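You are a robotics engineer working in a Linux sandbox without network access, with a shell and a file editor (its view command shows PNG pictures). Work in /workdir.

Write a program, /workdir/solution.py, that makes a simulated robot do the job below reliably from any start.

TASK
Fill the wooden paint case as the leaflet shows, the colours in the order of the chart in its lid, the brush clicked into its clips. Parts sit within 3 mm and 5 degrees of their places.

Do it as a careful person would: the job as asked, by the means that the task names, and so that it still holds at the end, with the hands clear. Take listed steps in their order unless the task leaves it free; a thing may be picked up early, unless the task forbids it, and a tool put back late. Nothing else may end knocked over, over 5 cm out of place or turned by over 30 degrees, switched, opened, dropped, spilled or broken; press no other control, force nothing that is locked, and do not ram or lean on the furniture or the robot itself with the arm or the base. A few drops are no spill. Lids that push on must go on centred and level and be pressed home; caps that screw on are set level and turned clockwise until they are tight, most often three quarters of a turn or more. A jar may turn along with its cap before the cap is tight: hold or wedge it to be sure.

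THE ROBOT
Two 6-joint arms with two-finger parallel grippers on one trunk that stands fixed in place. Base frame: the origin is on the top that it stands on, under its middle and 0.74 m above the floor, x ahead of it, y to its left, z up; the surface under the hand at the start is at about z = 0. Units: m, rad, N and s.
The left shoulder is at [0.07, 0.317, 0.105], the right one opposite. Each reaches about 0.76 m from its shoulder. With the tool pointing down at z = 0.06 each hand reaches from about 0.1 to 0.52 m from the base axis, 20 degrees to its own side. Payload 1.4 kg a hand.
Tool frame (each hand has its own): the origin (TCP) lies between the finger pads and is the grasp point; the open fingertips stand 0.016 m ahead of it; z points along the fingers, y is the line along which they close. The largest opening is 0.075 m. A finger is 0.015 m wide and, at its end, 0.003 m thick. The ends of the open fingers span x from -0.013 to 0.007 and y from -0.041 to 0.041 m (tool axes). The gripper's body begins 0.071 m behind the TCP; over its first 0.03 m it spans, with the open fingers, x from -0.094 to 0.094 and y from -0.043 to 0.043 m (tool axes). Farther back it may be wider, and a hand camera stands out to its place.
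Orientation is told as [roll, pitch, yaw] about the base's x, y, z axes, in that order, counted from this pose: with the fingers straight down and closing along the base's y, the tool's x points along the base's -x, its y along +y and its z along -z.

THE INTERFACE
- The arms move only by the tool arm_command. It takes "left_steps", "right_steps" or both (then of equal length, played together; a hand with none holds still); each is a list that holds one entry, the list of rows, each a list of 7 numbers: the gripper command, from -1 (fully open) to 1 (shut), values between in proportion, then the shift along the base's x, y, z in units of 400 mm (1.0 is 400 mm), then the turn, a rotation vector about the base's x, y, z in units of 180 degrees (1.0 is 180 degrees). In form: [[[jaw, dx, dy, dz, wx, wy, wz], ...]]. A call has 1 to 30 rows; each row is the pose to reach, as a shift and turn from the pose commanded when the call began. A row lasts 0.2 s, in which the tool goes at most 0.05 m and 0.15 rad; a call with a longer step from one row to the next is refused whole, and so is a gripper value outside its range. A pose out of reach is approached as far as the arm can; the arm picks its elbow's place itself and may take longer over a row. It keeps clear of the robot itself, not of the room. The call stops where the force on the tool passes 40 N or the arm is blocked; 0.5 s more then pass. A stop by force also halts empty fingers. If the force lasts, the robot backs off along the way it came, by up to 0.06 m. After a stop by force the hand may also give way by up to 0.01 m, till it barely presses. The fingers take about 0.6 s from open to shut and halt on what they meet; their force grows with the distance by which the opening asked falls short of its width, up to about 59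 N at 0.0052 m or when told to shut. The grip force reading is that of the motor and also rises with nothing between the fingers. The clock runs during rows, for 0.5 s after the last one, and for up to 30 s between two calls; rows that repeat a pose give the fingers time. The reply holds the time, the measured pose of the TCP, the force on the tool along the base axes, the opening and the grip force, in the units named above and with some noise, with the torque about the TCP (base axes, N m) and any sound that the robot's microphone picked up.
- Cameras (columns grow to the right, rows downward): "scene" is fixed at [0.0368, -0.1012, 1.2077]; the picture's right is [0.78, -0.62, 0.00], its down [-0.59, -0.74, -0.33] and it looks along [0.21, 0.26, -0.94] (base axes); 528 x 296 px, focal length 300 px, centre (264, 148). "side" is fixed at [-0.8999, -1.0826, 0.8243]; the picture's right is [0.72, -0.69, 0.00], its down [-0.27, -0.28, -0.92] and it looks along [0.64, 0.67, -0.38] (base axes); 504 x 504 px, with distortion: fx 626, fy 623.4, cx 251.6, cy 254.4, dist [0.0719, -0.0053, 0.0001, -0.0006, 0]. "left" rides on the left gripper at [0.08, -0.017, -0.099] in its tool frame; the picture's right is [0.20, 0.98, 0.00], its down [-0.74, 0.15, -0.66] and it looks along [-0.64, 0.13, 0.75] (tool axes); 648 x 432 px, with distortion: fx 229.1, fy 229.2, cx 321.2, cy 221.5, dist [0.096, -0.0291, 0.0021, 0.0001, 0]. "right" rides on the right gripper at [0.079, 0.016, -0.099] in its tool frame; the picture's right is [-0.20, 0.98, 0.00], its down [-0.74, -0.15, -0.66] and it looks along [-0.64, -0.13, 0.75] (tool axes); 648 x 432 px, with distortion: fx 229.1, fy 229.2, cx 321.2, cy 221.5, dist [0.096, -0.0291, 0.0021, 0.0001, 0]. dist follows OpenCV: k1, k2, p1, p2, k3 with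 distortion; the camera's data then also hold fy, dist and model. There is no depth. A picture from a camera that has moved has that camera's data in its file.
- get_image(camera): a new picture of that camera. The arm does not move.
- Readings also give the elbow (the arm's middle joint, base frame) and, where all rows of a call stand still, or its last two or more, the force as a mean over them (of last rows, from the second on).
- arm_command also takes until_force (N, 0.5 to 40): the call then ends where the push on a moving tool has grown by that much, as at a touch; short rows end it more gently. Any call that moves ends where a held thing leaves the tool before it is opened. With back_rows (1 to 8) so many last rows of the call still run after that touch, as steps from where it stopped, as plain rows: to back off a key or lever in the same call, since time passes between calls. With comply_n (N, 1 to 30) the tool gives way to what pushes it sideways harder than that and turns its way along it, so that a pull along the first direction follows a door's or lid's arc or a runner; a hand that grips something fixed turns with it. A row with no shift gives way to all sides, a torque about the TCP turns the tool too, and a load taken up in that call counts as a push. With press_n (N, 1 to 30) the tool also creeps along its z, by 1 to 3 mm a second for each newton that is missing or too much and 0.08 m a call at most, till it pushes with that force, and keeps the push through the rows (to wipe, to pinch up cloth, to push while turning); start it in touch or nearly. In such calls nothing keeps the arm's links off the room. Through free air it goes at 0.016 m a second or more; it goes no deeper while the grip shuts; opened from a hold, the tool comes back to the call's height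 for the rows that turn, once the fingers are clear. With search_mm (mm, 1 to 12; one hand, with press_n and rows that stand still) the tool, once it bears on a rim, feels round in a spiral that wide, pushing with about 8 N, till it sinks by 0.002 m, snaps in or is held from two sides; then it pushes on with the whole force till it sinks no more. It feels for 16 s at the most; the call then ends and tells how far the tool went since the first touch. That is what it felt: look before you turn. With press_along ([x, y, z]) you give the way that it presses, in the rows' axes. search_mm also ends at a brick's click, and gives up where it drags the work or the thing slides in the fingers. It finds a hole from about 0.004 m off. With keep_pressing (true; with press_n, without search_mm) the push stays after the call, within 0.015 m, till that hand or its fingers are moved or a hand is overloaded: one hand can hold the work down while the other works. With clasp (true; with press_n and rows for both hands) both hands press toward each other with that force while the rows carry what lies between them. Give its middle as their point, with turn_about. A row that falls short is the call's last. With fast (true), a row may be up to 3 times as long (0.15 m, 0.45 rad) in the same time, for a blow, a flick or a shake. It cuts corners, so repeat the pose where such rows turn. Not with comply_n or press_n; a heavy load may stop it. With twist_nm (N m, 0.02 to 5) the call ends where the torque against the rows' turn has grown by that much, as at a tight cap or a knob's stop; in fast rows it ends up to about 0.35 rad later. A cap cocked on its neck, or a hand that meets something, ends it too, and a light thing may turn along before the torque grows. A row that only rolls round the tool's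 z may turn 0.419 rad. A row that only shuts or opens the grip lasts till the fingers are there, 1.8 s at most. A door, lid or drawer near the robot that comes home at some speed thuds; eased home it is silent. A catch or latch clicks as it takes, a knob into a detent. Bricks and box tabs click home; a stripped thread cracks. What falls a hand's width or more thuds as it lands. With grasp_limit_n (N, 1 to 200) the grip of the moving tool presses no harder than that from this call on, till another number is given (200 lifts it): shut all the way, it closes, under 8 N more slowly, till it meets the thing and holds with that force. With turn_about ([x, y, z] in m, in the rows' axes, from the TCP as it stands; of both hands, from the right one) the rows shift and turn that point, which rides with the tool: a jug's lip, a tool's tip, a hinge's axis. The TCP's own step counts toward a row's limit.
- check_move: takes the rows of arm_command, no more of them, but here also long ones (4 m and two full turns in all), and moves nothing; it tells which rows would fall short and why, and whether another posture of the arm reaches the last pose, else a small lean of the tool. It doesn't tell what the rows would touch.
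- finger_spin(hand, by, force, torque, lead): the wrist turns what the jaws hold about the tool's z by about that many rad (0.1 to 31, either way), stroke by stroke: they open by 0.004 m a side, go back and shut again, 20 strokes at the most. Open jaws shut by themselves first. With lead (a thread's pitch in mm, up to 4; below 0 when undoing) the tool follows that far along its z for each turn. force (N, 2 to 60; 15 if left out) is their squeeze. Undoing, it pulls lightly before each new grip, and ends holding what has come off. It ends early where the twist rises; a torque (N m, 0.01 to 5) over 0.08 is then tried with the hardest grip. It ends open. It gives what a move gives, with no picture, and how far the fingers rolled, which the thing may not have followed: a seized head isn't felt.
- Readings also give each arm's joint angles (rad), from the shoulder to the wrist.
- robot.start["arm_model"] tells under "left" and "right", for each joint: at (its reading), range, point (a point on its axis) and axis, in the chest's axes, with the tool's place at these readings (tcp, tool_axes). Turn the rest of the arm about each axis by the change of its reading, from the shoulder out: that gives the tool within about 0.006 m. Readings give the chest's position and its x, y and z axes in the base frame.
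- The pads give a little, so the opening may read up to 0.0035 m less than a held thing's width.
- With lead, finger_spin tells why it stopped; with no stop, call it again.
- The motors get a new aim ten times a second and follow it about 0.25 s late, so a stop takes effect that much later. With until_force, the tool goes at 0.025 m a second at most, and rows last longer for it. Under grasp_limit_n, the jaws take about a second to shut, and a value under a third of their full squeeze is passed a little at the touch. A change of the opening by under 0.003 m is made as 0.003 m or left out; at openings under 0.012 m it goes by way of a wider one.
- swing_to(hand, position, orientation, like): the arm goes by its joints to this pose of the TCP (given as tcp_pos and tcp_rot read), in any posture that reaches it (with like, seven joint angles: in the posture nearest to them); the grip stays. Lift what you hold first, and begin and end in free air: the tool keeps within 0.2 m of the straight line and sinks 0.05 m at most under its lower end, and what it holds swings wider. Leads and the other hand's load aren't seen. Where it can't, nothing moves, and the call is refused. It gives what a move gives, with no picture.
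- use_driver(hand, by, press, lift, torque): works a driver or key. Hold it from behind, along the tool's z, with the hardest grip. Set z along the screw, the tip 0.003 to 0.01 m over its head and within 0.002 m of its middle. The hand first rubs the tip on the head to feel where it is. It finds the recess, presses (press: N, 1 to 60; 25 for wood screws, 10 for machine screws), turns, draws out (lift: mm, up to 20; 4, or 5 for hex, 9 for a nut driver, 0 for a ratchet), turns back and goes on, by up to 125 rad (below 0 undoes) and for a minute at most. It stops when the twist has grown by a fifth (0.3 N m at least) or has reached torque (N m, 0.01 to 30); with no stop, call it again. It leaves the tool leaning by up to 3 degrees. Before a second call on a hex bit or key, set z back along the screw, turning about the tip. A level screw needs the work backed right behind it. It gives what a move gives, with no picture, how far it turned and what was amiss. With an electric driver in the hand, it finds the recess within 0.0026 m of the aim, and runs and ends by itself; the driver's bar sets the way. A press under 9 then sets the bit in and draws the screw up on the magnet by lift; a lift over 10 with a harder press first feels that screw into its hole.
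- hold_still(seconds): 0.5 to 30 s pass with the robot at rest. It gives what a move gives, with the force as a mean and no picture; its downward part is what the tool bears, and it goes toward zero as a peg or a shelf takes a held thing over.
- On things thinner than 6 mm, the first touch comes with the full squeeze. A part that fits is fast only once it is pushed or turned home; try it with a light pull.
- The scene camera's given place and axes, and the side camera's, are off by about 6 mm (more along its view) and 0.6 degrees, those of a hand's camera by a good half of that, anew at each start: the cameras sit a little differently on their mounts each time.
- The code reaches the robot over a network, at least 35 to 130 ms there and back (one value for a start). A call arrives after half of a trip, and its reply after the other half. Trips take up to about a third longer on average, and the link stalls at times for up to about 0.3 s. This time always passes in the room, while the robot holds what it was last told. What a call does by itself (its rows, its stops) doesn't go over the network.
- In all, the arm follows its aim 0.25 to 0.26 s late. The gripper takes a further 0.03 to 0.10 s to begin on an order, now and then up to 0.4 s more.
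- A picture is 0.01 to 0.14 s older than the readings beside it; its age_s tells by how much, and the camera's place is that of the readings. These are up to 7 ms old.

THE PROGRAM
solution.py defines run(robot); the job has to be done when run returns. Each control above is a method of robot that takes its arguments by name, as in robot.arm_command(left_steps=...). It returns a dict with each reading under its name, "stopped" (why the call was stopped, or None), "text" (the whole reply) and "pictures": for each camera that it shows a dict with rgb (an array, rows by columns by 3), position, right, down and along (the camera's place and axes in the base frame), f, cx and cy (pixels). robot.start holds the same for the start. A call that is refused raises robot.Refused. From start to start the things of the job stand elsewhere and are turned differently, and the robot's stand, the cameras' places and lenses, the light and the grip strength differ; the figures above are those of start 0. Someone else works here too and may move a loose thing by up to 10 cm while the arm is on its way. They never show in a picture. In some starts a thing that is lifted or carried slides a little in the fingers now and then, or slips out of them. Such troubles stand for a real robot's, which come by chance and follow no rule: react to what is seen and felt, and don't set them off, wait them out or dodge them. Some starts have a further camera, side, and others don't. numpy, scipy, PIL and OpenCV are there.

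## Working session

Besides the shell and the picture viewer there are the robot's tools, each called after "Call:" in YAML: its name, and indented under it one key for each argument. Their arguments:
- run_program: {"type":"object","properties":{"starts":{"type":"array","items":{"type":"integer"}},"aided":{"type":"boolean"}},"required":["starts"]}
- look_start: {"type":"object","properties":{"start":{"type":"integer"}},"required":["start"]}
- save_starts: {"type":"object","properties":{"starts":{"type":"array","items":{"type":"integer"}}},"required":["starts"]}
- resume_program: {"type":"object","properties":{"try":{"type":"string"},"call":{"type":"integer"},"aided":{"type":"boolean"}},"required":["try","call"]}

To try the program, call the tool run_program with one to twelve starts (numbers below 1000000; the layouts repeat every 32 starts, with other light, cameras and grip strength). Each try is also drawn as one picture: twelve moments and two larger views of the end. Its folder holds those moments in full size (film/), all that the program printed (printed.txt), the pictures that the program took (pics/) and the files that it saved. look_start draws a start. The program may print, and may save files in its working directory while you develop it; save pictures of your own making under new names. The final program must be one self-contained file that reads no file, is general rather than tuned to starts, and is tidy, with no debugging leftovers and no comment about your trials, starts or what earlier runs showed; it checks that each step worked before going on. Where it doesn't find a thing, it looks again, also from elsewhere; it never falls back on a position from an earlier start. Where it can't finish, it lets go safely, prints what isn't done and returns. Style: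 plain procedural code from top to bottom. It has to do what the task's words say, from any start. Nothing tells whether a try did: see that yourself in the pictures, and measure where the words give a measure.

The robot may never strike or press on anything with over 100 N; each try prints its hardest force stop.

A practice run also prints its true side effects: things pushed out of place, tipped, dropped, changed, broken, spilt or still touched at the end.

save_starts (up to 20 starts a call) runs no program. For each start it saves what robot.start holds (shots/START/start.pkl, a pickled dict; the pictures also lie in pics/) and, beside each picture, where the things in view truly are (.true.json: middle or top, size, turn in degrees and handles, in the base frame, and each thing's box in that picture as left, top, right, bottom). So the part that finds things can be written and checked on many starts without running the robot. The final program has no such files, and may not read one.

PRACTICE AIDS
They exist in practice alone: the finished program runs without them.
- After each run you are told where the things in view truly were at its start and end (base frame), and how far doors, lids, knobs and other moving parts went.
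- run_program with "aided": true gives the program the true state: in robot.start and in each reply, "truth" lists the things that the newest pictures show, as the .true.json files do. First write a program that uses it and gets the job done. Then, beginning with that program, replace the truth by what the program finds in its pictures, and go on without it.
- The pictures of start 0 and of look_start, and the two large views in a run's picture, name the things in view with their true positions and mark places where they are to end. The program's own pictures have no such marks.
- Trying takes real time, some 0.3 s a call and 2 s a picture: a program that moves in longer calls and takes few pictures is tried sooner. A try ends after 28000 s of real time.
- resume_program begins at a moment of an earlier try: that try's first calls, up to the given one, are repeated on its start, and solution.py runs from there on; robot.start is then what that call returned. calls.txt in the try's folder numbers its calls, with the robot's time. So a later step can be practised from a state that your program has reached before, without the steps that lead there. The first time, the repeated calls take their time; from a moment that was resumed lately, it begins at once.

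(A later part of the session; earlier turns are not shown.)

```bash
cd /workdir; cat src/j_handle.py src/z_run.py; echo ------; cat dbg.py; echo -----; cat t4.py; echo ----; cat q0.py; cat ed.py mk.sh
```

```text
# ---------------------------------------------------------------- handling the parts

def tool_now(arm):
    return true_tool(arm, arm.q)


def steer(arm, tools, pace=.012):
    """Move through true tool poses, allowing for the joints' lag."""
    aims = [arm.aim] + [np.clip(readings_for(arm, tool) + arm.lag, LOWER - .01, UPPER + .01) for tool in tools]
    return play(arm, [q for a, b in zip(aims, aims[1:]) for q in eased(arm, a, b, pace)] + aims[-1:])


def reach(arm, tool, tolerance=1.5 * MM):
    """Bring the tool to a pose in free air."""
    for _ in range(4):
        arm.lag = np.clip(arm.aim - arm.q, -.03, .03)
        steer(arm, [tool])
        if norm(twist(inv(tool) @ tool_now(arm))[:3]) < tolerance:
            break
    arm.lag = np.clip(arm.aim - arm.q, -.03, .03)


def set_jaws(arm, opening, **options):
    play(arm, [arm.aim] * 3, opening, **options)


def locate(view, thing, spread=spread_of(2, 1.5, .5, 2)):
    """Bring a thing's pose up to date; tells whether the picture bears it out."""
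    fit = thing.pose is not None and measure(view, thing, thing.pose, spread)
    if fit and fit.support > SUPPORT[thing.kind]:
        set_pose(thing, fit.place)
        return True
    return False


def look_at_load(arm, *spreads):
    """Take a picture and measure how the part sits in the fingers."""
    thing, view = arm.held, look(arm)
    thing.pose = tool_now(arm) @ thing.in_hand
    fits = [fit for fit in (measure(view, thing, thing.pose, spread) for spread in spreads) if fit]
    if fits:
        fit = max(fits, key=lambda fit: fit.support + .1 * (fit is fits[0]))
        if fit.support > SUPPORT[thing.kind]:
            thing.in_hand, thing.pose = true_mount(arm) @ fit.pose, fit.place
    return view


def pick_up(thing, pick):
    arm = pick.arm

    def tool(distance):
        return along(pick.way, distance) @ level(thing.pose, thing.pose[2, 3]) @ pick.hold

    travel(arm, readings_for(arm, tool(HOVER)), pick.width + PICK_GAP)
    planned, view = thing.pose, look(arm)
    learn_from(view)
    if not locate(view, thing, spread_of(3, 2, .5, 4)):
        if thing.pose is not None:
            lose(thing)
        identify([view])
        raise Trouble(f'the {thing.name} is not where it was')
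    if norm(twist(inv(planned) @ thing.pose) * [1, 1, 0, 0, 0, .05]) > .012:
        raise Trouble(f'the {thing.name} has been moved')
    reach(arm, tool(.016))
    if not locate(look(arm), thing):
        raise Trouble(f'the {thing.name} is out of sight')
    reach(arm, tool(0))
    set_jaws(arm, 0, grasp_limit_n=SQUEEZE[thing.kind])
    thing.body = None
    if arm.width < .003:
        raise Trouble(f'the {thing.name} is not between the fingers')
    arm.held, thing.held, thing.in_hand = thing, True, inv(tool_now(arm)) @ thing.pose
    thing.in_hand[1, 3] = inv(pick.hold)[1, 3]
    steer(arm, [along(pick.way, HOVER) @ tool_now(arm)], .02)


def held_grip(arm):
    return np.array([(inv(arm.held.in_hand), arm.width + .001, 0)], GRIP)


def let_go(arm):
    """Open as far as there is room, and draw back."""
    thing, tool = arm.held, tool_now(arm)
    blocks = obstacles(arm, [thing.name])
    widths = arm.width + .001 + np.array([PLACE_GAP, .005, .008, .012])
    room = clearance(arm, np.tile(np.clip(arm.q, LOWER, UPPER), (len(widths), 1)), widths, blocks)
    set_jaws(arm, widths[max(0, (room > .0015).sum() - 1)])
    arm.held, thing.held, thing.pose = None, False, tool @ thing.in_hand
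    steer(arm, [shift(0, 0, HOVER) @ tool])


def set_down(arm, spots):
    """Stand the part on the table, where it can be gripped anew."""
    thing, (paths, onward) = arm.held, spots
    paths = (paths[:, None] @ TURNS[thing.kind][:, None]).reshape(-1, len(LIFTS), 4, 4)
    cost = put_costs(arm, paths, held_grip(arm), obstacles(arm, [thing.name]))[:, 0] + np.repeat(onward, len(TURNS[thing.kind]))
    if not np.isfinite(cost).any():
        raise Trouble(f'there is nowhere to set the {thing.name} down')
    tools = paths[cost.argmin()] @ inv(thing.in_hand)
    travel(arm, readings_for(arm, tools[-1]))
    reach(arm, tools[1])
    steer(arm, [shift(0, 0, -.001) @ tools[0]], .005)
    let_go(arm)
    thing.pose, view = paths[cost.argmin(), 0], look(arm)
    if not locate(view, thing, spread_of(3, 2, .5, 5)):
        lose(thing)
        identify([view])


def put_in(arm):
    """Put the part into its seat; False if this grip doesn't get it there."""
    thing = arm.held
    parent = world.things[SEATS[thing.name].parent]
    cost = put_costs(arm, seat_paths(thing), held_grip(arm), obstacles(arm, [thing.name]))[:, 0]
    if not np.isfinite(cost).any():
        return False

    def tool(stage):
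        return seat_paths(thing)[cost.argmin(), stage] @ inv(thing.in_hand)

    travel(arm, readings_for(arm, tool(ABOVE)))
    view = look_at_load(arm, spread_of(1, 1, 1.5, 1.5), spread_of(3, 3, 8, 8))
    learn_from(view)
    if not locate(view, parent):
        raise Trouble(f'the {parent.name} is out of sight')
    for _ in range(4):
        reach(arm, tool(READY))
        locate(look_at_load(arm, spread_of(.7, .7, 1, 1)), parent, spread_of(1, 1, .3, .5))
        miss = twist(inv(tool(READY) @ thing.in_hand) @ thing.pose)
        if norm(miss[:2]) < 1.3 * MM:
            break
    steer(arm, [tool(DIPPED), tool(AGAINST), tool(HOME)], .004)
    look_at_load(arm, spread_of(.7, .7, 1, 1))
    let_go(arm)
    thing.pose = parent.pose @ SEATS[thing.name].home
    check_seat(look(arm), thing)
    return True


def check_seat(view, thing):
    """Tell from a picture whether the part sits in its place."""
    place = SEATS[thing.name]
    parent = world.things[place.parent]
    locate(view, parent)
    home = parent.pose @ place.home
    fits = [fit for fit in (measure(view, thing, home, s) for s in (spread_of(.7, .7, 1, 1), spread_of(3, 3, 7, 5))) if fit]
    fit = max(fits, key=lambda fit: fit.support + .08 * (fit is fits[0]), default=None)
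    thing.done = False
    if fit and fit.support > SUPPORT[thing.kind]:
        miss = twist(inv(home) @ fit.place)
        thing.done = norm(miss[:2]) < 2.5 * MM and abs(miss[2]) < 1.8 * MM and norm(miss[3:5]) < 4.5 * DEG
        thing.pose = home if thing.done else fit.place
    else:
        lose(thing)


def lay_out():
    """The things of the job, in the leaflet's order."""
    names = ['case', 'leaflet', 'rest', 'insert', *CHART, 'first dipper', 'second dipper', 'eraser', 'brush']
    world.things = {name: Bag(name=name, kind='pan' if name in CHART else name.split()[-1], pose=None,
                              last=None, body=None, held=False, done=False)
                    for name in names}
    world.views, world.sightings, world.surveyed = [], [], False


def first_glance(robot):
    """The table reaches at least as far as the hands start out, and as far as the scene camera shows it."""
    hands = np.array([robot.start[name + '_tcp_pos'][:2] for name in ('left', 'right')])
    world.table_reach = (hands @ WALL_NORMALS).max(0) + .1
    extend_table(as_view(robot.start['pictures']['scene']))
------

import pickle,time
np.set_printoptions(precision=1,suppress=True,linewidth=170,legacy='1.25')
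TRUE={};CALLS=[0];LOG=[];FITS=[];TAG=[''];JL=[]
def say(*a):LOG.append(' '.join(str(x) for x in a))
class Spy:
    def __init__(s,r):s.r=r;s.start=r.start;s.Refused=r.Refused;s.keep(r.start);s.clock=0
    def keep(s,rep):
        for t in rep.get('truth') or []:TRUE[t['name']]=t
    def __getattr__(s,n):
        def f(**k):
            rep=getattr(s.r,n)(**k);CALLS[0]+=1;s.keep(rep);s.clock=rep.get('clock',s.clock)
            if 'sound' in rep.get('text','') or rep.get('stopped'):say('   !!',CALLS[0],rep.get('stopped'),[l for l in rep['text'].split('\n') if 'sound' in l])
            return rep
        return f
def tname(t):return {'case':'wooden paint case','insert':'white pan insert'}.get(t.name,t.name+' paint pan')
def tpose(t):
    x=TRUE.get(tname(t));return None if x is None else flat(*x['centre'][:2],x['yaw']*DEG,x['centre'][2]-{'case':.013,'insert':.0155,'pan':.008}[t.kind])
def mmdeg(T):return twist(T)*np.r_[[1e3]*3,[1/DEG]*3]
def slim(v):
    w=Bag(**{k:x for k,x in vars(v).items() if k not in('pans',)});w.rgb=v.rgb.astype(np.uint8);return w
def save(tag):
    d=dict(vars(world));d['robot']=None;R=[(v,v.rgb) for v in world.views]
    for v,r in R:v.rgb=r.astype(np.uint8)
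    pickle.dump((d,TRUE),open(tag+'.pkl','wb'))
    for v,r in R:v.rgb=r
def report():
    P=[(t,tpose(t)) for t in world.things.values() if t.pose is not None and tpose(t) is not None]
    if len(P)>3:
        A=np.array([T[:2,3] for t,T in P]);B=np.array([t.pose[:2,3] for t,T in P]);ok=norm(A-B)<.04
        a,b=(A-A[ok].mean(0))@[1,1j],(B-B[ok].mean(0))@[1,1j];ang=np.angle((b*a.conj())[ok].sum());e=np.abs(a*np.exp(1j*ang)-b)*1e3
        say('  err median',np.median(e).round(1),'bad',[(t.name,x.round(1)) for (t,T),x in zip(P,e) if x>2.5])
    say('  views',len(world.views),'missing',[t.name for t in world.things.values() if t.pose is None],'clock',world.robot.clock,'calls',CALLS[0],'cpu',round(time.process_time()))
def wrap(name):
    def deco(g):
        f=globals()[name];globals()[name]=lambda *a,**k:g(f,*a,**k)
    return deco
@wrap('measure')
def _(f,view,thing,pose,spread):
    r=f(view,thing,pose,spread)
    if TAG[0]:
        if not FITS or FITS[-1][0] is not view:FITS.append((view,TAG[0],CALLS[0],[]))
        FITS[-1][3].append((thing.name,thing.kind,inv(view.pose)@pose,r and r.pose,r and r.support,r and r.share));thing.dbg=r and (round(r.support,2),round(r.share,2))
    return r
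@wrap('play')
def _(f,arm,*a,**k):
    r=f(arm,*a,**k);JL.append((CALLS[0],arm.name,arm.aim,arm.q,arm.force,np.array(r[arm.name+'_ft_torque']),arm.width));return r
@wrap('look_at_load')
def _(f,arm,*s):
    t=arm.held;old=t.in_hand;v=f(arm,*s);H=seat_paths(t)[0,HOME];H=world.things[SEATS[t.name].parent].pose@SEATS[t.name].home
    rel=min((mmdeg(inv(H)@t.pose@S) for S in TURNS[t.kind]),key=lambda x:abs(x[5]))
    say('   c%d load'%CALLS[0],t.dbg,mmdeg(inv(old)@t.in_hand),'F',arm.force,'rel',rel);return v
@wrap('locate')
def _(f,view,thing,*a):
    old=thing.pose;r=f(view,thing,*a);say('   c%d loc'%CALLS[0],thing.name,getattr(thing,'dbg',0),mmdeg(inv(old)@thing.pose) if r else 'FAILED');return r
@wrap('lose')
def _(f,t):say('   LOST',t.name,getattr(t,'dbg',0));f(t)
@wrap('plan_pick')
def _(f,t,*a,**k):
    TAG[0]=t.name;t0=time.process_time();p=f(t,*a,**k)
    say(t.name,'call',CALLS[0],p and (p.arm.name,round(p.cost,1),'w',round(p.width*1e3),'lean',round(np.arccos(-p.hold[2,2])/DEG),'via spot' if p.spots else ''),'%.1fs'%(time.process_time()-t0));return p
@wrap('check_seat')
def _(f,view,t):
    f(view,t);par=world.things[SEATS[t.name].parent];F=[x for x in FITS[-1][3] if x[0]==t.name and x[3] is not None]
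    say('   c%d seat'%CALLS[0],t.name,t.done,[(round(x[4],2),mmdeg(inv(x[2])@x[3])[:5]) for x in F].__repr__().replace('array',''),
        'TRUE',mmdeg(inv(tpose(par))@tpose(t))[[0,1,2,5]] if tpose(t) is not None and tpose(par) is not None else '')
def finish():
    out=[]
    for v,tag,c,F in FITS:
        w=slim(v);w.hand=v.arm.name;w.arm=None;w.rgb=cv2.imencode('.jpg',w.rgb,[1,97,cv2.IMWRITE_JPEG_SAMPLING_FACTOR,cv2.IMWRITE_JPEG_SAMPLING_FACTOR_444])[1];w.mask=cv2.imencode('.png',w.mask)[1];w.labels=None;out.append((w,tag,c,F))
    pickle.dump(out,open('fits.pkl','wb'));pickle.dump(JL,open('joints.pkl','wb'));open('log.txt','w').write('\n'.join(LOG)+'\n')
-----
def run(robot):
    robot=Spy(robot);lay_out();first_glance(robot);wake_up(robot);survey();report();save('survey')
    try:
      for name in list(SEATS)[:-1]:
        thing=world.things[name]
        for attempt in range(3):
            if thing.pose is None:seek(thing)
            if thing.pose is None or thing.done:break
            pick=plan_pick(thing)
            if not pick:break
            pick_up(thing,pick);look_at_load(pick.arm,spread_of(1.5,1.5,2,3))
            if pick.spots or not put_in(pick.arm):set_down(pick.arm,pick.spots or free_spots(thing))
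        if name=='insert' and not thing.done:break
      report();save('end')
    finally:finish()
----
from p0 import *
exec(open('dbg.py').read().split('def wrap')[0]);say=print
def replay(s):
    lay_out();st,log,r=pickle.load(open(f'runs/007_start{s}/log.pkl','rb'));setup(st);first_glance(Bag(start=st))
    for h,p,way,aim,q,tr in log:
        a=world.arms[h=='right'];a.way=way;world.views.append(as_view(p,a))
    TRUE.clear()
    for f in glob.glob(f'shots/{s}/pics/*.true.json'):
        for t in json.load(open(f))['things']:TRUE[t['name']]=t
    calibrate_on_colours()
    for v in world.views:extend_table(v)
    identify(world.views);world.robot=Bag(clock=0);calibrate_on_things()
def crop(v,pose,kind,half=40,k=3,txt='',more=()):
    c=project(v,pose[None,:3,3]+[0,0,.01])[0];c=np.int32(np.clip(c,half,np.array([648,432])-half))
    im=u8(cv2.resize(np.float32(v.rgb[c[1]-half:c[1]+half,c[0]-half:c[0]+half]),None,fx=k,fy=k,interpolation=cv2.INTER_CUBIC))
    for P,kd,col in [(pose,kind,(0,255,0))]+[(P,kd,(255,0,255)) for P,kd in more]:
      if kd:
        for u in (project(v,apply(P,edges_of(kd,inv(v.pose)@P)[:,:3]))-c+half+.5)*k-.5:
            if np.abs(u).max()<2000:cv2.circle(im,tuple(np.int32(u*16)),10,col,-1,cv2.LINE_AA,4)
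    cv2.putText(im,txt,(2,12),0,.42,(0,255,255),1);return im
def best_views(pose,n,but=None):
    q=sight_quality(np.array([v.pose for v in world.views]),pose[None,:3,3]+[0,0,.03],tall_blocks(but))[:,0];return [world.views[k] for k in np.argsort(-q)[:n]]
def restore(f):
    d,T=pickle.load(open(f,'rb'));vars(world).update(d);TRUE.clear();TRUE.update(T);world.robot=Bag(clock=0)
    for v in world.views:v.rgb=np.float32(v.rgb)
    for t in world.things.values():vars(t).update({k:x for k,x in dict(last=None,body=None,held=False).items() if not hasattr(t,k)})
def fits(run):
    F=pickle.load(open(f'runs/{run}/fits.pkl','rb'))
    for v,*_ in F:v.rgb=np.float32(cv2.imdecode(v.rgb,1));v.mask=cv2.imdecode(v.mask,0)
    return F
def draw(e,box=None,k=2,over=True):
    v,tag,c,F=e;x0,y0,x1,y1=box or (0,0,648,300)
    im=u8(cv2.resize(np.float32(v.rgb[y0:y1,x0:x1]),None,fx=k,fy=k,interpolation=cv2.INTER_CUBIC))
    for n,kd,g,P,s,sh in F if over else []:
        if P is not None:
            for u in (pixels(v,apply(P,edges_of(kd,P)[:,:3]))-[x0,y0]+.5)*k-.5:
                if np.abs(u).max()<3000:cv2.circle(im,tuple(np.int32(u*16)),10,(0,255,0) if s>SUPPORT[kd] else (0,0,255),-1,cv2.LINE_AA,4)
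    cv2.putText(im,f'{tag} c{c} '+' '.join(f'{n[:3]} {s:.2f}' for n,kd,g,P,s,sh in F if s is not None),(2,12),0,.45,(0,255,255),1);return im
def show(ims,cols):cv2.imwrite('v/a.png',mont(ims,cols))
def misses(view,T,edges,reach=2.):
    offsets,strength,slope=edge_profiles(view,T,edges,reach+.5)
    peaks=(strength[:,1:-1]>=strength[:,:-2])&(strength[:,1:-1]>strength[:,2:])
    k=(peaks*np.minimum(strength[:,1:-1],40)*np.exp(-(offsets[1:-1]/reach)**2)).argmax(1)
    a,b,c=(strength[np.arange(len(k)),k+j] for j in range(3))
    miss=offsets[k+1]+.25*np.clip((a-c)/np.minimum(a-2*b+c,-1e-6),-1,1);found=peaks[np.arange(len(k)),k]&(b>4)
    return miss,found*np.minimum(b/15,1),slope,b
def tune(items,model,p,sd,rounds=8):
    # items: [view,T_cam,blocks,spread]; model(p,eye)->edges (same rows for all p)
    p=np.array(p,float)
    for r in range(rounds):
        H=np.diag(np.array(sd,float)**-2.);g=np.zeros(len(p));tot=[]
        for it in items:
            v,T,bl,sp=it;eye=inv(T)[:3,3];E=model(p,eye);ok=in_sight(v,apply(v.pose@T,E[:,:3]),bl)
            if ok.sum()<16:continue
            E=E[ok];m,w,S,_=misses(v,T,E,3 if r<2 else 2);w=w/(1+(m/(1.2 if r<3 else .6))**2)**2
            Jp=np.array([((model(p+1e-3*e,eye)[ok,:3]-E[:,:3])*S[:,:3]).sum(1)/1e-3 for e in np.eye(len(p))]).T
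            A=np.c_[S,E[:,9]];W=inv(sp);P0=np.zeros((7,7));P0[:6,:6]=W.T@W*.16;P0[6,6]=2
            AA=A.T@(A*w[:,None])+P0;AJ=A.T@(Jp*w[:,None]);Am=A.T@(w*m)
            H+=Jp.T@(Jp*w[:,None])-AJ.T@np.linalg.solve(AA,AJ);g+=Jp.T@(w*m)-AJ.T@np.linalg.solve(AA,Am);it.append((AA,AJ,Am));tot.append(np.median(np.abs(m[w>.05])))
        d=np.linalg.solve(H,g);p+=d
        for it in items:
            if len(it)>4:AA,AJ,Am=it.pop();it[1]=it[1]@motion(np.linalg.solve(AA,Am-AJ@d)[:6])
    print('p',np.round(p,2).tolist(),'sd',np.round(.3*np.sqrt(np.diag(inv(H))),2).tolist(),'miss',np.round(np.mean(tot),3),len(tot));return p
def sub(f,a,b):
    import glob
    f=glob.glob('/workdir/src/'+f+'_*.py')[0];s=open(f).read();assert s.count(a)==1,(f,s.count(a),a);open(f,'w').write(s.replace(a,b,1))
def cut(f,a,b,new):
    import glob
    f=glob.glob('/workdir/src/'+f+'_*.py')[0];s=open(f).read();i=s.index(a);j=s.index(b,i+1) if b else len(s);open(f,'w').write(s[:i]+new+s[j:])
#!/bin/bash
cd /workdir; cat src/[a-z]_*.py > lib.py; cat lib.py "$@" > solution.py; python3 -m pyflakes solution.py 2>/dev/null | head
```

```bash
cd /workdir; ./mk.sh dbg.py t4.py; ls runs
```

```text
003_start25
004_start2
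005_start19
006_start19
007_start0
007_start13
007_start24
007_start29
007_start31
007_start9
008_start0
009_start0
009_start19
009_start9
010_start19
011_start19
```

Call:
run_program:
  starts: [19]
  aided: true

```text
start 19: the program ran to its end; ended at 1236 s after 710 calls; force stops 0; side effects: none; picture: runs/012_start19/film.png
truly, at the start (base frame, m): wooden paint case middle [0.534, 0.04, 0.013], turned -87.0 degrees; white pan insert middle [0.52, -0.289, 0.016], turned -68.0 degrees; yellow paint pan middle [0.295, 0.265, 0.008], turned -92.0 degrees; orange paint pan middle [0.369, -0.241, 0.008], turned 0.0 degrees; red paint pan middle [0.27, -0.247, 0.008], turned -149.0 degrees; pink paint pan middle [0.285, 0.044, 0.008], turned -71.0 degrees; purple paint pan middle [0.313, -0.093, 0.008], turned -110.0 degrees; blue paint pan middle [0.399, 0.063, 0.008], turned 104.0 degrees; teal paint pan middle [0.131, 0.051, 0.008], turned 88.0 degrees; green paint pan middle [0.187, -0.052, 0.008], turned -33.0 degrees; gold paint pan middle [0.182, 0.513, 0.008], turned -27.0 degrees; beige paint pan middle [0.289, 0.415, 0.008], turned 5.0 degrees; brown paint pan middle [0.377, -0.069, 0.008], turned -140.0 degrees; grey paint pan middle [0.369, 0.46, 0.008], turned 162.0 degrees; black paint pan middle [0.331, 0.168, 0.008], turned -73.0 degrees; white paint pan middle [0.239, 0.15, 0.008], turned -178.0 degrees
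truly, at the end (base frame, m): wooden paint case middle [0.534, 0.04, 0.013], turned -87.0 degrees; white pan insert middle [0.531, 0.071, 0.023], turned -87.0 degrees; yellow paint pan middle [0.565, 0.163, 0.018], turned -87.0 degrees; orange paint pan middle [0.266, -0.149, 0.008], turned 29.0 degrees; red paint pan middle [0.568, 0.103, 0.018], turned -87.0 degrees; pink paint pan middle [0.201, 0.027, 0.008], turned -152.0 degrees; purple paint pan middle [0.571, 0.044, 0.018], turned -88.0 degrees; blue paint pan middle [0.361, -0.501, 0.008], turned 57.0 degrees; teal paint pan middle [0.438, -0.328, 0.008], turned 87.0 degrees; green paint pan middle [0.488, 0.159, 0.018], turned -87.0 degrees; gold paint pan middle [0.49, 0.129, 0.018], turned -88.0 degrees; beige paint pan middle [0.492, 0.099, 0.018], turned -87.0 degrees; brown paint pan middle [0.494, 0.07, 0.018], turned 93.0 degrees; grey paint pan middle [0.495, 0.039, 0.018], turned 93.0 degrees; black paint pan middle [0.497, 0.01, 0.018], turned -87.0 degrees; white paint pan middle [0.498, -0.021, 0.021], turned 92.0 degrees
```

```bash
cd /workdir; cat runs/012_start19/log.txt | cut -c1-190 | head -230
```

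```text
  err median 0.3 bad []
  views 18 missing [] clock 161.9 calls 52 cpu 14
insert call 52 ('right', 2.5, 'w', 16, 'lean', 40, '') 0.1s
   c54 loc insert (0.98, 0.82) [-0.3  0.1 -0.3  0.1 -0.1  0.1]
   c56 loc insert (0.95, 0.83) [ 0.1 -0.2  0.  -0.  -0.  -0. ]
   c60 load (0.94, 0.79) [-0.   0.3  1.2 -0.   0.1 -0.2] F [-0.2  0.  -1.2] rel [359.3 -38.9  16.4  -1.7   0.4  18.2]
   c62 load (0.93, 0.79) [ 0.  -0.1 -0.  -0.  -0.  -0. ] F [-1.1 -0.4 -0.8] rel [ 5.8 -5.4 28.5 -1.4 -1.8  0.3]
   c62 loc case (0.95, 0.34) [-0.7 -0.3  0.2  0.1 -0.  -0.1]
   c67 load (0.95, 0.79) [-0.   0.1 -0.  -0.   0.  -0. ] F [ 1.   0.5 -1.1] rel [ 2.3 -0.4 21.1  0.  -0.9 -0.1]
   c67 loc case (0.88, 0.35) [-0.3 -0.1  0.4 -0.   0.1  0. ]
   c69 load (0.93, 0.79) [-0.1  0.6  0.2 -0.2  0.3  0.1] F [-0.2  0.4 -0.3] rel [-0.4  1.1  6.8  0.2  0.1  0.1]
   c72 loc case (0.96, 0.58) [ 0.3 -0.4 -0.5 -0.2  0.  -0.1]
   c72 seat insert True [(1.0, ([-0.2,  0.2, -1.7,  0.3,  0. ])), (1.0, ([-0.2,  0.2, -1.7,  0.3,  0. ]))] TRUE [-33.1  -0.3   7.5   0. ]
yellow call 72 ('left', 2.4, 'w', 24, 'lean', 16, '') 0.1s
   c76 loc yellow (1.0, 1.0) [-0.   0.8  1.   0.8 -0.1  0.1]
   c79 loc yellow (1.0, 1.0) [ 0.4  0.4  0.4  0.2 -0.2  0.2]
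   c84 load (0.95, 0.34) [ 0.6  0.   0.4 -0.7 -1.3  2. ] F [ 0.8  0.  -1.7] rel [-117.8 -268.8   20.6   -0.9    1.9   -3.3]
   c93 loc yellow (1.0, 1.0) [-2.5  0.1  1.   0.7 -0.  -1.9]
yellow call 93 ('left', 2.4, 'w', 24, 'lean', 16, '') 0.1s
   c95 loc yellow (1.0, 1.0) [ 0.1  0.9  0.7  0.6 -0.1  0.1]
   c97 loc yellow (1.0, 1.0) [-0.4  0.6  0.5  0.4  0.1  0. ]
   c102 load (0.97, 0.52) [-0.2 -0.2 -0.5 -0.1  0.8  0.9] F [-1.1  3.9 -1.8] rel [ 329.4 -359.1   26.3   -0.8   -0.4  -66.2]
   c104 load (1.0, 0.52) [-0.3  0.2  0.6 -0.5 -0.3 -1. ] F [-0.3 -0.1 -0.4] rel [ 1.4  1.2 34.1  8.1  0.3 -1.2]
   c104 loc insert (0.97, 0.53) [-1.   1.1 -1.5  0.1 -0.1  0. ]
   c107 load (0.94, 0.53) [ 0.1  0.1  0.   0.3 -0.2  0.3] F [-0.5 -0.1  0.3] rel [-0.7  1.7 10.6  7.6  0.5  0.3]
   c107 loc insert (0.96, 0.5) [-0.4 -0.1  0.   0.   0.1  0.1]
   c109 load (1.0, 0.53) [ 0.1  0.5  0.1 -0.  -0.2  0.8] F [-2.3  0.3  0.8] rel [-0.5 -2.9  6.6  0.6  0.   0.9]
   c112 loc insert (0.94, 0.54) [ 1.1  1.5  0.4  0.  -0.  -0.2]
   c112 seat yellow True [(1.0, ([ 0.1, -0.8, -0.4, -1.7,  0.6])), (1.0, ([ 0.2, -1.8,  0.3, -2.6,  0.9]))] TRUE [-89.1  37.7   2.5   0. ]
orange call 112 ('left', 6.1, 'w', 24, 'lean', 40, '') 0.1s
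   c114 loc orange (1.0, 1.0) [-0.2  0.2  0.3  0.2 -0.   0.1]
   c117 loc orange (1.0, 1.0) [ 0.4  0.7 -0.1  0.  -0.2  0.2]
   c121 load (0.94, 0.33) [-0.3 -0.1 -0.2 -0.8 -0.4 -0.7] F [ 0.1 -1.1  0.3] rel [ 338.6 -221.3    5.8    1.1    0.2   86.9]
   c127 loc orange (1.0, 1.0) [-0.5 -0.8  1.1  0.2 -0.1  0.1]
orange call 127 ('left', 4.5, 'w', 24, 'lean', 24, '') 0.1s
   c129 loc orange (1.0, 1.0) [ 0.1  0.5  0.7  0.8 -0.   0.1]
   c134 loc orange (1.0, 1.0) [-0.5  0.7  0.6  0.2 -0.   0.2]
   c139 load (1.0, 0.31) [-0.2 -0.   0.  -1.3 -0.2 -0.2] F [ 0.4 -0.3 -1. ] rel [  82.9 -374.6   19.2    0.1    0.4  -64.8]
   c146 loc orange (1.0, 1.0) [-0.7 -1.8  0.8  0.7 -0.1  0.4]
orange call 146 ('left', 4.5, 'w', 24, 'lean', 24, '') 0.1s
   c148 loc orange (1.0, 1.0) [-0.1  1.   0.9  0.7 -0.1  0.2]
   c152 loc orange (1.0, 1.0) [ 0.9  0.6 -0.5  0.2  0.1  0.2]
   c157 load (1.0, 0.34) [-0.2  0.1  0.5 -1.3  0.1 -0.4] F [-0.8  0.7 -1.4] rel [ 264.7 -319.6   16.1   -0.4    0.1  -65. ]
   c164 loc orange (1.0, 1.0) [-0.4 -0.4  0.7  0.8 -0.1  0.7]
red call 164 ('left', 3.2, 'w', 24, 'lean', 32, '') 0.1s
   c166 loc red (1.0, 1.0) [0.3 0.9 0.1 0.5 0.  0.2]
   c169 loc red (1.0, 1.0) [-0.3  0.1  0.2 -0.4 -0.  -0.1]
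   c176 load (0.96, 0.42) [ 0.2 -0.4  0.2 -0.9  0.   0.8] F [ 0.4 -0.4 -0.1] rel [ 333.5 -319.3   24.7    0.9   -0.7  -61.6]
   c178 load (1.0, 0.38) [ 0.1 -0.1  0.1 -0.1 -0.5  0.5] F [-0.4  0.   0.5] rel [ 0.7 -2.1 34.6 -7.9  0.6  0.3]
   c178 loc insert (0.98, 0.64) [-0.3  1.6 -1.3  0.  -0.1 -0.1]
   c181 load (0.96, 0.41) [-0.2 -0.2  0.  -0.   0.3 -0.4] F [-1.6  0.2 -0.8] rel [-0.2 -1.5 11.5 -7.8 -0.1 -0.4]
   c181 loc insert (0.98, 0.65) [-0.6 -0.7 -0.2  0.1  0.  -0. ]
   c183 load (1.0, 0.41) [ 0.1 -0.  -0.2  0.4  0.3 -0.1] F [ 0.5 -1.2  0. ] rel [-0.7 -2.6 11.5 -8.4 -0.4 -0.1]
   c183 loc insert (0.97, 0.65) [-0.2  0.   0.4  0.   0.   0.1]
   c185 load (0.79, 0.38) [-0.  -0.   0.4 -1.4 -0.2 -0.3] F [ 1.  -0.2  0.6] rel [-0.4  4.9  4.5  1.8 -0.2 -0. ]
   c188 loc insert (0.95, 0.55) [-0.2 -0.4 -0.3  0.1  0.  -0. ]
   c188 seat red False [(0.88, ([0. , 0.5, 1.5, 0.2, 0.7])), (0.97, ([ 0.3,  4.1,  3.3,  9.8, -0.2]))] TRUE [-29.9  41.6   5.5   1. ]
red call 188 ('left', 2.8, 'w', 24, 'lean', 24, '') 0.1s
   c190 loc red (1.0, 1.0) [ 0.7 -0.2 -0.6 -0.2  0.1 -0.1]
   c193 loc red (0.98, 0.94) [ 0.  -0.7  1.1  0.2 -0.1 -0. ]
   c197 load (0.96, 0.39) [ 0.2  0.7 -0.4  0.6 -0.1 -0.2] F [ 0.1  0.1 -0.5] rel [ -3.8 -10.   25.3   9.6   0.2   1. ]
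   c203 loc red (1.0, 1.0) [-0.8  0.1  0.8 -0.3  0.1 -0.1]
red call 203 ('left', 2.5, 'w', 24, 'lean', 24, '') 0.1s
   c205 loc red (1.0, 1.0) [ 0.  -0.3  0.6 -0.3  0.1  0. ]
   c208 loc red (1.0, 1.0) [ 0.  -0.4  0.3  0.  -0.1 -0.1]
   c212 load (1.0, 0.33) [ 0.1 -0.1  0.5  0.6 -0.1  0.5] F [ 0.2 -0.6 -0.8] rel [-186.1 -283.1   19.6    0.     0.1   -4.5]
   c214 load (1.0, 0.31) [-0.  -0.   0.  -0.1 -0.2  0.4] F [-0.8  0.7 -0.4] rel [-0.9  2.  36.4  7.8 -0.3  0.2]
   c214 loc insert (0.97, 0.61) [-0.9  0.2 -1.9  0.2 -0.  -0.1]
   c216 load (1.0, 0.28) [ 0.5  0.2  0.2  0.3 -0.1 -0.2] F [ 3.2 -1.3 -0.4] rel [-0.3  2.5 12.2  8.1  0.2  0.1]
   c216 loc insert (0.96, 0.63) [-0.   0.   0.5  0.1  0.  -0. ]
   c218 load None [ 0.  0.  0.  0. -0.  0.] F [-1.1  0.2  1.6] rel [ 2.  -0.9 -0.6  0.6  0.4 -0.2]
   c221 loc insert (0.95, 0.65) [ 0.6  0.3 -0.3 -0.1  0.  -0.1]
   c221 seat red True [(0.98, ([ 0.2, -0.4, -0.6, -0.9,  0. ])), (0.98, ([ 0.3, -0.8, -0.4, -1.3, -0.1]))] TRUE [-30.1  37.6   2.5  -1. ]
pink call 221 ('left', 4.9, 'w', 24, 'lean', 24, '') 0.1s
   c223 loc pink (0.98, 1.0) [ 0.   0.7  0.4  0.5 -0.1  0.1]
   c226 loc pink (1.0, 1.0) [-0.1  0.6  0.4 -0.2  0.  -0.1]
   c230 load (1.0, 0.33) [-0.   0.   0.2 -0.6  0.5 -0.6] F [ 0.8  0.  -0.2] rel [  12.4 -288.4   17.7    0.3    0.3   15.5]
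   c238 loc pink (1.0, 1.0) [-0.8 -0.   0.9  0.7 -0.1  0.5]
pink call 238 ('left', 5.1, 'w', 24, 'lean', 32, '') 0.1s
   c240 loc pink (0.91, 1.0) [ 0.2  0.4  0.8 -0.   0.   0.1]
   c245 loc pink (0.91, 1.0) [-0.1  0.5  0.  -0.1 -0.  -0. ]
   c250 load (0.78, 0.36) [-0.2 -0.2 -0.5  0.3  0.5  0.2] F [-0.1  0.2 -0.3] rel [  26.2 -339.2   18.4   -0.9    0.1  -64.4]
   c257 loc pink (0.91, 1.0) [-1.2 -1.1  0.7 -0.   0.  -0.8]
pink call 257 ('left', 5.1, 'w', 24, 'lean', 32, '') 0.1s
   c259 loc pink (0.91, 1.0) [ 0.1  0.3  0.7 -0.   0.   0.1]
   c261 loc pink (0.91, 1.0) [-0.4  0.1 -0.1 -0.1 -0.1 -0. ]
   c265 load (1.0, 0.33) [-0.2 -0.1 -0.4 -0.6  0.3  0.3] F [ 0.6 -0.3 -1.5] rel [ -11.3 -370.4   18.5    0.2   -0.1  -65.7]
   c274 loc pink (0.91, 1.0) [-1.  -1.8  0.9  0.   0.1 -0.6]
purple call 274 ('left', 3.5, 'w', 24, 'lean', 32, '') 0.1s
   c276 loc purple (1.0, 1.0) [-0.1  0.9 -0.1  0.  -0.   0.1]
   c279 loc purple (1.0, 1.0) [ 0.  -0.   0.6 -0.2  0.  -0.1]
   c283 load (1.0, 0.33) [-0.  -0.3 -0.  -0.8 -0.2  0.1] F [ 1.2 -1.  -0.8] rel [ 119.7 -268.    16.4    0.7    0.7  -23.3]
   c285 load (0.95, 0.3) [-0.1 -0.3 -0.1 -0.1  0.3  0.2] F [-1.   1.1 -0.4] rel [ 0.9  0.7 36.4  7.9 -0.1  0.1]
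   c285 loc insert (0.98, 0.61) [-0.6 -0.3 -2.   0.2  0.  -0.2]
   c288 load (0.79, 0.3) [-0.4 -0.2  0.2 -0.7  0.4  0.2] F [-0.5 -0.4 -0.3] rel [-0.2  3.3 11.9  8.7 -0.3  0.5]
   c288 loc insert (0.96, 0.59) [-0.8  0.8  0.3  0.1  0.   0.1]
   c290 load None [ 0.  0.  0.  0. -0.  0.] F [ 0.3 -0.1 -1. ] rel [ 1.7 -0.9  3.3  0.3 -0.4 -0.6]
   c293 loc insert (0.96, 0.6) [ 1.  -0.2 -0.3 -0.1 -0.   0.1]
   c293 seat purple True [(0.94, ([ 0.1,  0.2, -0.2, -2. ,  0.2])), (0.98, ([-0.9,  0.5, -1. , -2.6,  3.6]))] TRUE [30.1 38.5  2.5 -1. ]
blue call 293 ('right', 6.2, 'w', 24, 'lean', 40, '') 0.1s
   c298 loc blue (1.0, 1.0) [ 0.8  0.9 -0.2  0.1  0.  -0.1]
   c301 loc blue (0.89, 1.0) [-0.3  0.1  0.  -0.1 -0.1  0.5]
   c305 load (0.7, 0.36) [ 0.1 -0.6  0.9  0.4  0.1  0. ] F [ 0.  -1.4 -0.4] rel [ -57.3 -174.2   14.5   -0.7   -0.6   11.1]
   c311 loc blue (1.0, 1.0) [ 0.1 -2.2  0.5 -0.  -0.  -0.7]
blue call 311 ('right', 5.8, 'w', 24, 'lean', 40, '') 0.1s
   c313 loc blue (1.0, 1.0) [ 0.1  0.4  0.1 -0.1  0.1  0.1]
   c316 loc blue (0.92, 1.0) [-0.4  0.3 -0.4 -0.1 -0.1  0. ]
   c320 load (0.78, 0.36) [ 0.4 -0.7  1.2 -0.  -0.4  0.5] F [0.5 0.1 0.1] rel [ 323.7 -262.3   18.1   -0.1    0.5   -4.9]
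   c328 loc blue (1.0, 1.0) [-0.4 -1.   0.7 -0.1  0.1 -1.3]
blue call 328 ('right', 5.8, 'w', 24, 'lean', 40, '') 0.1s
   c330 loc blue (1.0, 1.0) [ 0.   0.   0.2 -0.1 -0.   0. ]
   c332 loc blue (1.0, 1.0) [ 0.4 -0.1  0.1 -0.1  0.1  0.3]
   c337 load (0.73, 0.34) [ 0.3 -0.8  1.   0.2  0.   0.7] F [ 0.4 -0.6  0.1] rel [ 335.4 -122.7   17.5   -1.    -0.    -5.1]
   c344 loc blue (1.0, 1.0) [ 0.6 -1.2 -0.2 -0.2  0.  -1. ]
teal call 344 ('left', 7.0, 'w', 36, 'lean', 0, 'via spot') 3.5s
   c348 loc teal (1.0, 1.0) [-0.2  0.6  0.4 -0.   0.   0.1]
   c350 loc teal (1.0, 1.0) [-0.3 -0.3 -0.  -0.   0.1  0.1]
   c354 load (0.73, 0.61) [0.9 0.4 0.1 0.5 1.3 0. ] F [ 0.1  0.5 -0.4] rel [ -92.9 -441.5   17.2   -0.5   -0.7   -5.2]
   c361 loc teal (1.0, 1.0) [ 0.4 -0.1  1.7 -0.   0.1  0.4]
teal call 361 ('right', 3.8, 'w', 24, 'lean', 40, '') 0.2s
   c366 loc teal (1.0, 1.0) [ 0.1  0.9 -0.3  0.1  0.1 -0. ]
   c368 loc teal (1.0, 1.0) [-0.1  0.4  0.2 -0.3  0.  -0.1]
   c372 load (0.73, 0.34) [ 0.5 -1.7  0.7  0.  -0.5  0.8] F [-0.3 -0.5 -1.1] rel [ -57.  -303.6   15.8   -0.6    0.1   56. ]
   c380 loc teal (0.98, 1.0) [ 0.3 -0.8  0.1 -0.1  0.1 -1.3]
teal call 380 ('right', 3.8, 'w', 24, 'lean', 40, '') 0.1s
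   c382 loc teal (0.98, 1.0) [-0.4  0.6  0.2 -0.1  0.  -0.1]
   c385 loc teal (0.98, 1.0) [ 0.1  0.6 -0.2 -0.1  0.1  0.1]
   c389 load (0.73, 0.34) [ 0.6 -2.2  1.2 -0.1 -0.5  1.8] F [ 0.5 -0.2 -1.2] rel [-127.5 -262.1   14.3   -0.5    0.1   55.6]
   c396 loc teal (1.0, 1.0) [ 0.3 -2.8  0.8 -0.1  0.1 -1.6]
green call 396 ('left', 1.2, 'w', 36, 'lean', 0, '') 0.2s
   c400 loc green (1.0, 1.0) [0.7 0.3 0.4 0.  0.1 0.1]
   c403 loc green (1.0, 1.0) [-0.4  0.1 -0.1  0.   0.2 -0.1]
   c407 load (0.95, 0.58) [-0.6  0.1  0.3 -0.5  1.2  0.3] F [ 0.8  0.  -1.1] rel [ 193.1 -314.5   16.4    1.4   -0.5   54. ]
   c409 load (0.8, 0.61) [0.2 0.3 0.5 0.3 0.1 0.3] F [-1.2  0.4 -0.8] rel [ 2.6  0.9 35.5  7.7 -0.4  0.2]
   c409 loc insert (0.85, 0.34) [-1.1 -0.4 -1.8  0.2 -0.  -0. ]
   c413 load (0.88, 0.58) [ 0.1 -0.1  0.1 -0.2 -0.3 -0. ] F [ 0.9  0.7 -1.2] rel [-0.2  2.7 11.2  8.3  0.2  0.1]
   c413 loc insert (0.87, 0.26) [-0.1  0.3  0.6 -0.   0.1  0.1]
   c415 load (0.84, 0.6) [ 0.1 -0.1  0.2 -0.1 -0.1  0. ] F [-3.1  1.6 -1.1] rel [ 0.3 -0.8  4.5  0.7  0.2 -0.1]
   c418 loc insert (0.91, 0.52) [-0.  -0.6 -0.3 -0.1  0.  -0.1]
   c418 seat green True [(1.0, ([ 0.1, -0.1, -0.1, -0.1, -0.3])), (1.0, ([ 0.4, -0.1, -0.4, -0. , -0.9]))] TRUE [-89.2 -39.4   2.5   0. ]
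gold call 418 ('left', 1.2, 'w', 36, 'lean', 0, '') 0.1s
   c420 loc gold (1.0, 1.0) [ 0.4 -0.3  0.8 -0.   0.1 -0.1]
   c423 loc gold (1.0, 1.0) [-0.2 -0.2  0.1  0.1  0.2 -0. ]
   c428 load (1.0, 0.56) [-0.6  0.2  0.3 -0.1  1.   0.2] F [-1.3  0.7 -0.1] rel [-398.6 -288.5   19.2    0.5   -1.4   59.9]
   c430 load (0.77, 0.6) [ 0.1  0.5  0.8 -0.1  0.6  0.3] F [-0.8  0.5 -0.7] rel [-0.5  1.6 36.2  8.  -1.   0.6]
   c430 loc insert (0.69, 0.48) [-1.1 -0.8 -1.4  0.1 -0.   0. ]
   c434 load (0.9, 0.58) [ 0.2 -0.4 -0.1  0.  -0.8  0.2] F [-0.7  1.5 -0.6] rel [ 0.5  1.4 10.6  8.   0.8  0.2]
   c434 loc insert (0.72, 0.42) [ 0.2 -0.2  0.1  0.1  0.1  0. ]
   c436 load (0.91, 0.6) [ 0.3  0.5  0.5 -0.5 -0.1  0. ] F [ 2.9 -1.5  2.2] rel [-0.2 -0.6  1.8  1.4  0.6 -0.3]
   c439 loc insert (0.73, 0.53) [-0.1  0.1  0.2 -0.  -0.   0. ]
   c439 seat gold True [(1.0, ([ 0.2,  0.1, -0.2, -0. , -0.1])), (1.0, ([ 0.6,  0.1, -0.6, -0.3, -0.8]))] TRUE [-60.1 -37.9   2.5  -1. ]
beige call 439 ('left', 1.4, 'w', 36, 'lean', 8, '') 0.1s
   c441 loc beige (0.99, 1.0) [-0.3  0.1  1.   0.  -0.3  0. ]
   c444 loc beige (1.0, 1.0) [ 0.1 -0.2  0.  -0.1 -0.4  0. ]
   c448 load (1.0, 0.48) [ 0.2 -0.4 -0.2 -0.   0.  -0.1] F [0.9 0.2 0.4] rel [-324.9 -187.2   19.4    0.7   -0.   -87.8]
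   c450 load (0.97, 0.52) [-0.1 -0.1  0.4 -0.  -0.7  0.3] F [-0.2  0.5  0.4] rel [-1.5  3.1 35.5  7.9 -0.8  0.7]
   c450 loc insert (0.71, 0.57) [-1.1 -0.6 -1.   0.2  0.1  0.1]
   c452 load (0.94, 0.55) [-0.1  0.1 -0.   0.2  0.7  0.3] F [ 0.8 -0.6 -0.5] rel [ 0.1  1.9 10.5  7.9  0.6  0.5]
   c452 loc insert (0.73, 0.53) [ 0.1 -0.1 -0.1  0.1  0.1  0. ]
   c454 load (1.0, 0.53) [-0.1 -0.2  0.2 -0.1  0.1  0.3] F [-1.3  0.6 -0.9] rel [ 0.6 -0.8  2.3  0.9  0.4 -0.1]
   c457 loc insert (0.78, 0.65) [ 0.6  0.5  0.6  0.1 -0.  -0.1]
   c457 seat beige True [(1.0, ([ 0.2,  0.1, -0.1,  0. , -0.3])), (1.0, ([ 0.8,  0.2, -0.7,  0.3, -0.8]))] TRUE [-30.  -37.5   2.5   0. ]
brown call 457 ('left', 1.8, 'w', 36, 'lean', 8, '') 0.2s
   c459 loc brown (1.0, 1.0) [-0.4 -0.3  0.4 -0.  -0.1  0. ]
   c462 loc brown (1.0, 1.0) [-0.1  0.2 -0.1  0.2  0.4  0.2]
   c468 load (1.0, 0.47) [-0.2 -0.8  0.3 -0.2 -0.6 -0.5] F [-0.6  0.7 -0.6] rel [ 132.3 -127.4   23.2    0.4    0.2  -53.7]
   c474 loc brown (1.0, 1.0) [ 1.1 -1.1  0.5 -0.  -0.2  0.7]
brown call 474 ('left', 1.4, 'w', 36, 'lean', 8, '') 0.2s
   c476 loc brown (1.0, 1.0) [-0.5 -0.5  0.3  0.  -0.1 -0. ]
   c481 loc brown (1.0, 1.0) [ 0.2  0.3  0.1 -0.  -0.1  0.3]
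   c486 load (1.0, 0.55) [ 0.2 -0.4  0.6 -0.5 -1.   0.1] F [ 0.2 -0.8  0.6] rel [ 164.  -308.5   15.1   -0.1   -0.7   25.9]
   c494 loc brown (1.0, 1.0) [-0.8  0.5  0.8  0.1 -0.2  0.5]
brown call 494 ('left', 1.4, 'w', 36, 'lean', 8, '') 0.1s
   c496 loc brown (1.0, 1.0) [ 0.2 -0.2  0.5  0.  -0.1  0. ]
   c499 loc brown (1.0, 1.0) [-0.1 -0.2 -0.3  0.  -0.1  0. ]
   c503 load (1.0, 0.48) [-0.1 -0.   0.5 -0.2 -0.5  0.2] F [-0.7 -0.4  0. ] rel [-422.9 -187.9   18.     0.4    0.2  -64.3]
   c505 load (1.0, 0.57) [-0.1 -0.4  0.2 -0.   0.1 -0.4] F [-0.7  0.7 -0.7] rel [ 0.5  2.3 36.3  7.9 -0.1  0. ]
   c505 loc insert (0.79, 0.56) [-0.8 -0.7 -1.3  0.2  0.1  0.1]
   c508 load (1.0, 0.57) [-0.2  0.1 -0.1  0.   0.8  0.1] F [ 2.6 -0.5  0.3] rel [ 0.1  1.9 12.2  8.1  0.9 -0. ]
   c508 loc insert (0.78, 0.52) [ 0.4  0.1  0.3  0.2 -0.  -0. ]
   c510 load (1.0, 0.55) [-0.3 -0.   0.2 -0.1  0.2  0.2] F [-1.3  0.6 -0.7] rel [ 1.7 -1.3  5.3  0.9  0.2 -0. ]
   c513 loc insert (0.84, 0.57) [ 1.1 -0.2  0.4 -0.4  0.2 -0.1]
   c513 seat brown True [(1.0, ([ 0. ,  0.6, -0.3, -0.1, -0.5])), (1.0, ([ 0.7,  0.8, -1. ,  0.3, -1.3]))] TRUE [  0.1 -37.1   2.5 180. ]
grey call 513 ('left', 1.9, 'w', 36, 'lean', 16, '') 0.1s
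   c515 loc grey (1.0, 1.0) [ 0.5 -0.1  0.4 -0.1 -0.6 -0. ]
   c518 loc grey (1.0, 1.0) [-0.1  0.3  0.2 -0.1 -0.3  0. ]
   c522 load (1.0, 0.47) [-0.2 -0.1  0.8  0.3  1.5 -0.2] F [ 0.2 -0.2 -0.6] rel [-425.7 -105.9   17.2   -0.4   -0.5   68.9]
   c524 load (0.97, 0.57) [-0.   0.4 -0.2 -0.4 -1.   0.3] F [-3.7  1.1 -1. ] rel [ 0.4  1.7 35.3  8.2  0.8  0.5]
   c524 loc insert (0.81, 0.5) [ 0.2 -0.6 -1.5  0.2  0.1  0.1]
   c527 load (0.97, 0.53) [-0.  -0.   0.4  0.2  0.6  0.2] F [ 0.5 -0.2 -0.4] rel [ 0.7  1.2 11.1  8.  -0.7  0.1]
   c527 loc insert (0.76, 0.48) [-0.  -0.1  0.4  0.1 -0.1  0.1]
   c532 load (0.97, 0.57) [ 0.3  0.   0.2 -0.   0.1  0.1] F [0.8 0.4 0.4] rel [-0.1  2.1 12.   8.3 -0.1 -0.1]
   c532 loc insert (0.78, 0.47) [ 0.1 -0.1 -0.3 -0.   0.1  0.1]
   c534 load (1.0, 0.5) [ 0.3 -0.1  0.  -0.  -0.7  0. ] F [-0.3  0.6 -0.1] rel [ 0.2 -0.6  0.9  1.   1.3  0. ]
   c537 loc insert (0.79, 0.54) [ 1.4  1.5  0.3 -0.1 -0.3 -0.3]
   c537 seat grey True [(0.98, ([ 0.1, -0.4, -0.2,  0.1,  1.2])), (0.98, ([-0.2, -0.4, -0.1,  0.2,  1.6]))] TRUE [ 31.1 -37.7   2.5 180. ]
black call 537 ('left', 2.6, 'w', 36, 'lean', 24, '') 0.1s
   c539 loc black (1.0, 1.0) [ 0.3 -0.2  0.1 -0.1 -0.5  0.3]
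   c543 loc black (1.0, 1.0) [ 0.1  0.1  0.3 -0.1  0.1  0. ]
   c550 load (1.0, 0.52) [-0.2  0.1  0.4 -0.1  1.7  0.4] F [ 0.7  0.6 -0.3] rel [-167.  -158.3   21.4    0.5   -1.2   14.8]
   c552 load (1.0, 0.53) [-0.   0.  -0.  -0.1 -0.2 -0.1] F [ 0.8 -0.4 -0.7] rel [-0.1  2.3 36.8  8.  -0.1  0.2]
   c552 loc insert (0.8, 0.43) [ 0.3 -0.9 -1.3  0.2  0.1  0.1]
   c557 load (1.0, 0.57) [ 0.4  0.   0.3  0.1 -0.2  0.1] F [-1.   0.2  0.7] rel [ 0.6  0.7 13.4  8.  -0.2  0.2]
   c557 loc insert (0.81, 0.36) [-0.4  0.1 -0.1  0.1 -0.2 -0.1]
   c562 load (0.94, 0.52) [ 0.2 -0.1 -0.1 -0.2 -0.6  0. ] F [ 0.6 -0.3  0.2] rel [-0.7  2.1  9.3  8.   0.5  0.3]
   c562 loc insert (0.76, 0.37) [-0.4  0.5  0.4 -0.1  0.1  0.1]
   c565 load (1.0, 0.52) [0.3 0.1 0.3 0.3 0.5 0.2] F [ 0.5 -0.6 -0.4] rel [ 0.8  1.2 12.8  8.  -0.5 -0.2]
   c565 loc insert (0.83, 0.36) [ 0.3 -0.3 -0.1  0.1 -0.  -0.1]
   c567 load (1.0, 0.55) [ 0.4 -0.   0.6 -0.   0.9  0.1] F [-0.4  0.4 -1.2] rel [-0.  -0.8  5.9  0.7 -1.2  0.5]
   c570 loc insert (0.81, 0.45) [ 1.1  0.7  0.5 -0.   0.1  0.1]
   c570 seat black True [(1.0, ([-0.3,  0.6, -0.7,  0.2,  0.8])), (1.0, ([-0.2,  0.8, -0.8,  0.7,  1. ]))] TRUE [ 59.1 -38.1   2.5   0. ]
white call 570 ('left', 3.3, 'w', 36, 'lean', 32, '') 0.2s
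   c572 loc white (0.55, 1.0) [-0.4 -0.   0.5  0.1 -0.   0.2]
   c574 loc white (0.7, 1.0) [-0.3 -0.2 -0.4  0.  -0.   0. ]
   c578 load (0.93, 0.48) [ 0.  -0.5  0.5 -0.2 -1.8  0.2] F [-0.2  0.4 -2.1] rel [-184.8 -252.2   17.9    1.8   -1.1   88.7]
   c580 load (0.82, 0.47) [-0.1  0.6 -0.8  0.4  3.2 -0.2] F [-0.9  0.6 -0.7] rel [ 1.9  1.1 36.   8.7  3.3  0.1]
   c580 loc insert (0.86, 0.35) [ 0.2 -0.5 -1.4  0.2  0.   0. ]
   c583 load (0.79, 0.55) [-0.1  0.  -0.2  0.7  1.7 -0. ] F [ 2.8 -1.7  0.6] rel [-1.   2.1 10.8  8.7  1.6  0.3]
   c583 loc insert (0.89, 0.3) [-0.1  0.   0.6  0.  -0.1  0. ]
   c585 load (0.9, 0.52) [-0.1  0.  -0.   0.1  0.5  0. ] F [ 0.2 -0.1 -0.7] rel [ 1.5 -0.8  4.6  1.1  0.2  0. ]
   c588 loc insert (0.93, 0.3) [ 0.4 -0.5  0.3 -0.1  0.2  0. ]
   c588 seat white True [(0.65, ([-1. ,  0.6, -0.8,  0.4, -1.1])), (0.63, ([ -3. ,   0.6,   0.9,   1.4, -12.1]))] TRUE [ 90.1 -37.8   5.5 179. ]
first dipper call 588 ('right', 2.3, 'w', 40, 'lean', 40, '') 0.5s
   c593 loc first dipper (0.81, 1.0) [-1.5  2.3 -0.6 -0.1 -0.2 -0. ]
   c595 loc first dipper (0.67, 1.0) [-0.3 -0.7 -0.7  0.1 -0.2  0. ]
   c599 load (0.55, 0.69) [ 1.8 -1.5  1.   0.9  0.2 -0. ] F [ 0.4  0.3 -0.7] rel [-209.6 -504.3   17.8   -0.8   -1.9    6.1]
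   c601 load (0.53, 0.67) [-0.1 -0.9  0.  -0.8  0.7 -0.1] F [ 1.4  0.2 -0.6] rel [ 3.1 -1.2 35.4  0.5 -8.8  0.3]
   c601 loc case (0.88, 0.45) [ 0.5 -0.6  0.3  0.1  0.   0.1]
   c603 load (0.5, 0.69) [ 0.3 -0.6 -0.2 -0.2  0.3 -0. ] F [ 1.3  1.  -0.1] rel [ 2.3  0.2 16.2  0.2 -8.6  0.2]
   c603 loc case (0.87, 0.4) [ 0.9  0.8 -0.   0.   0.  -0.1]
```

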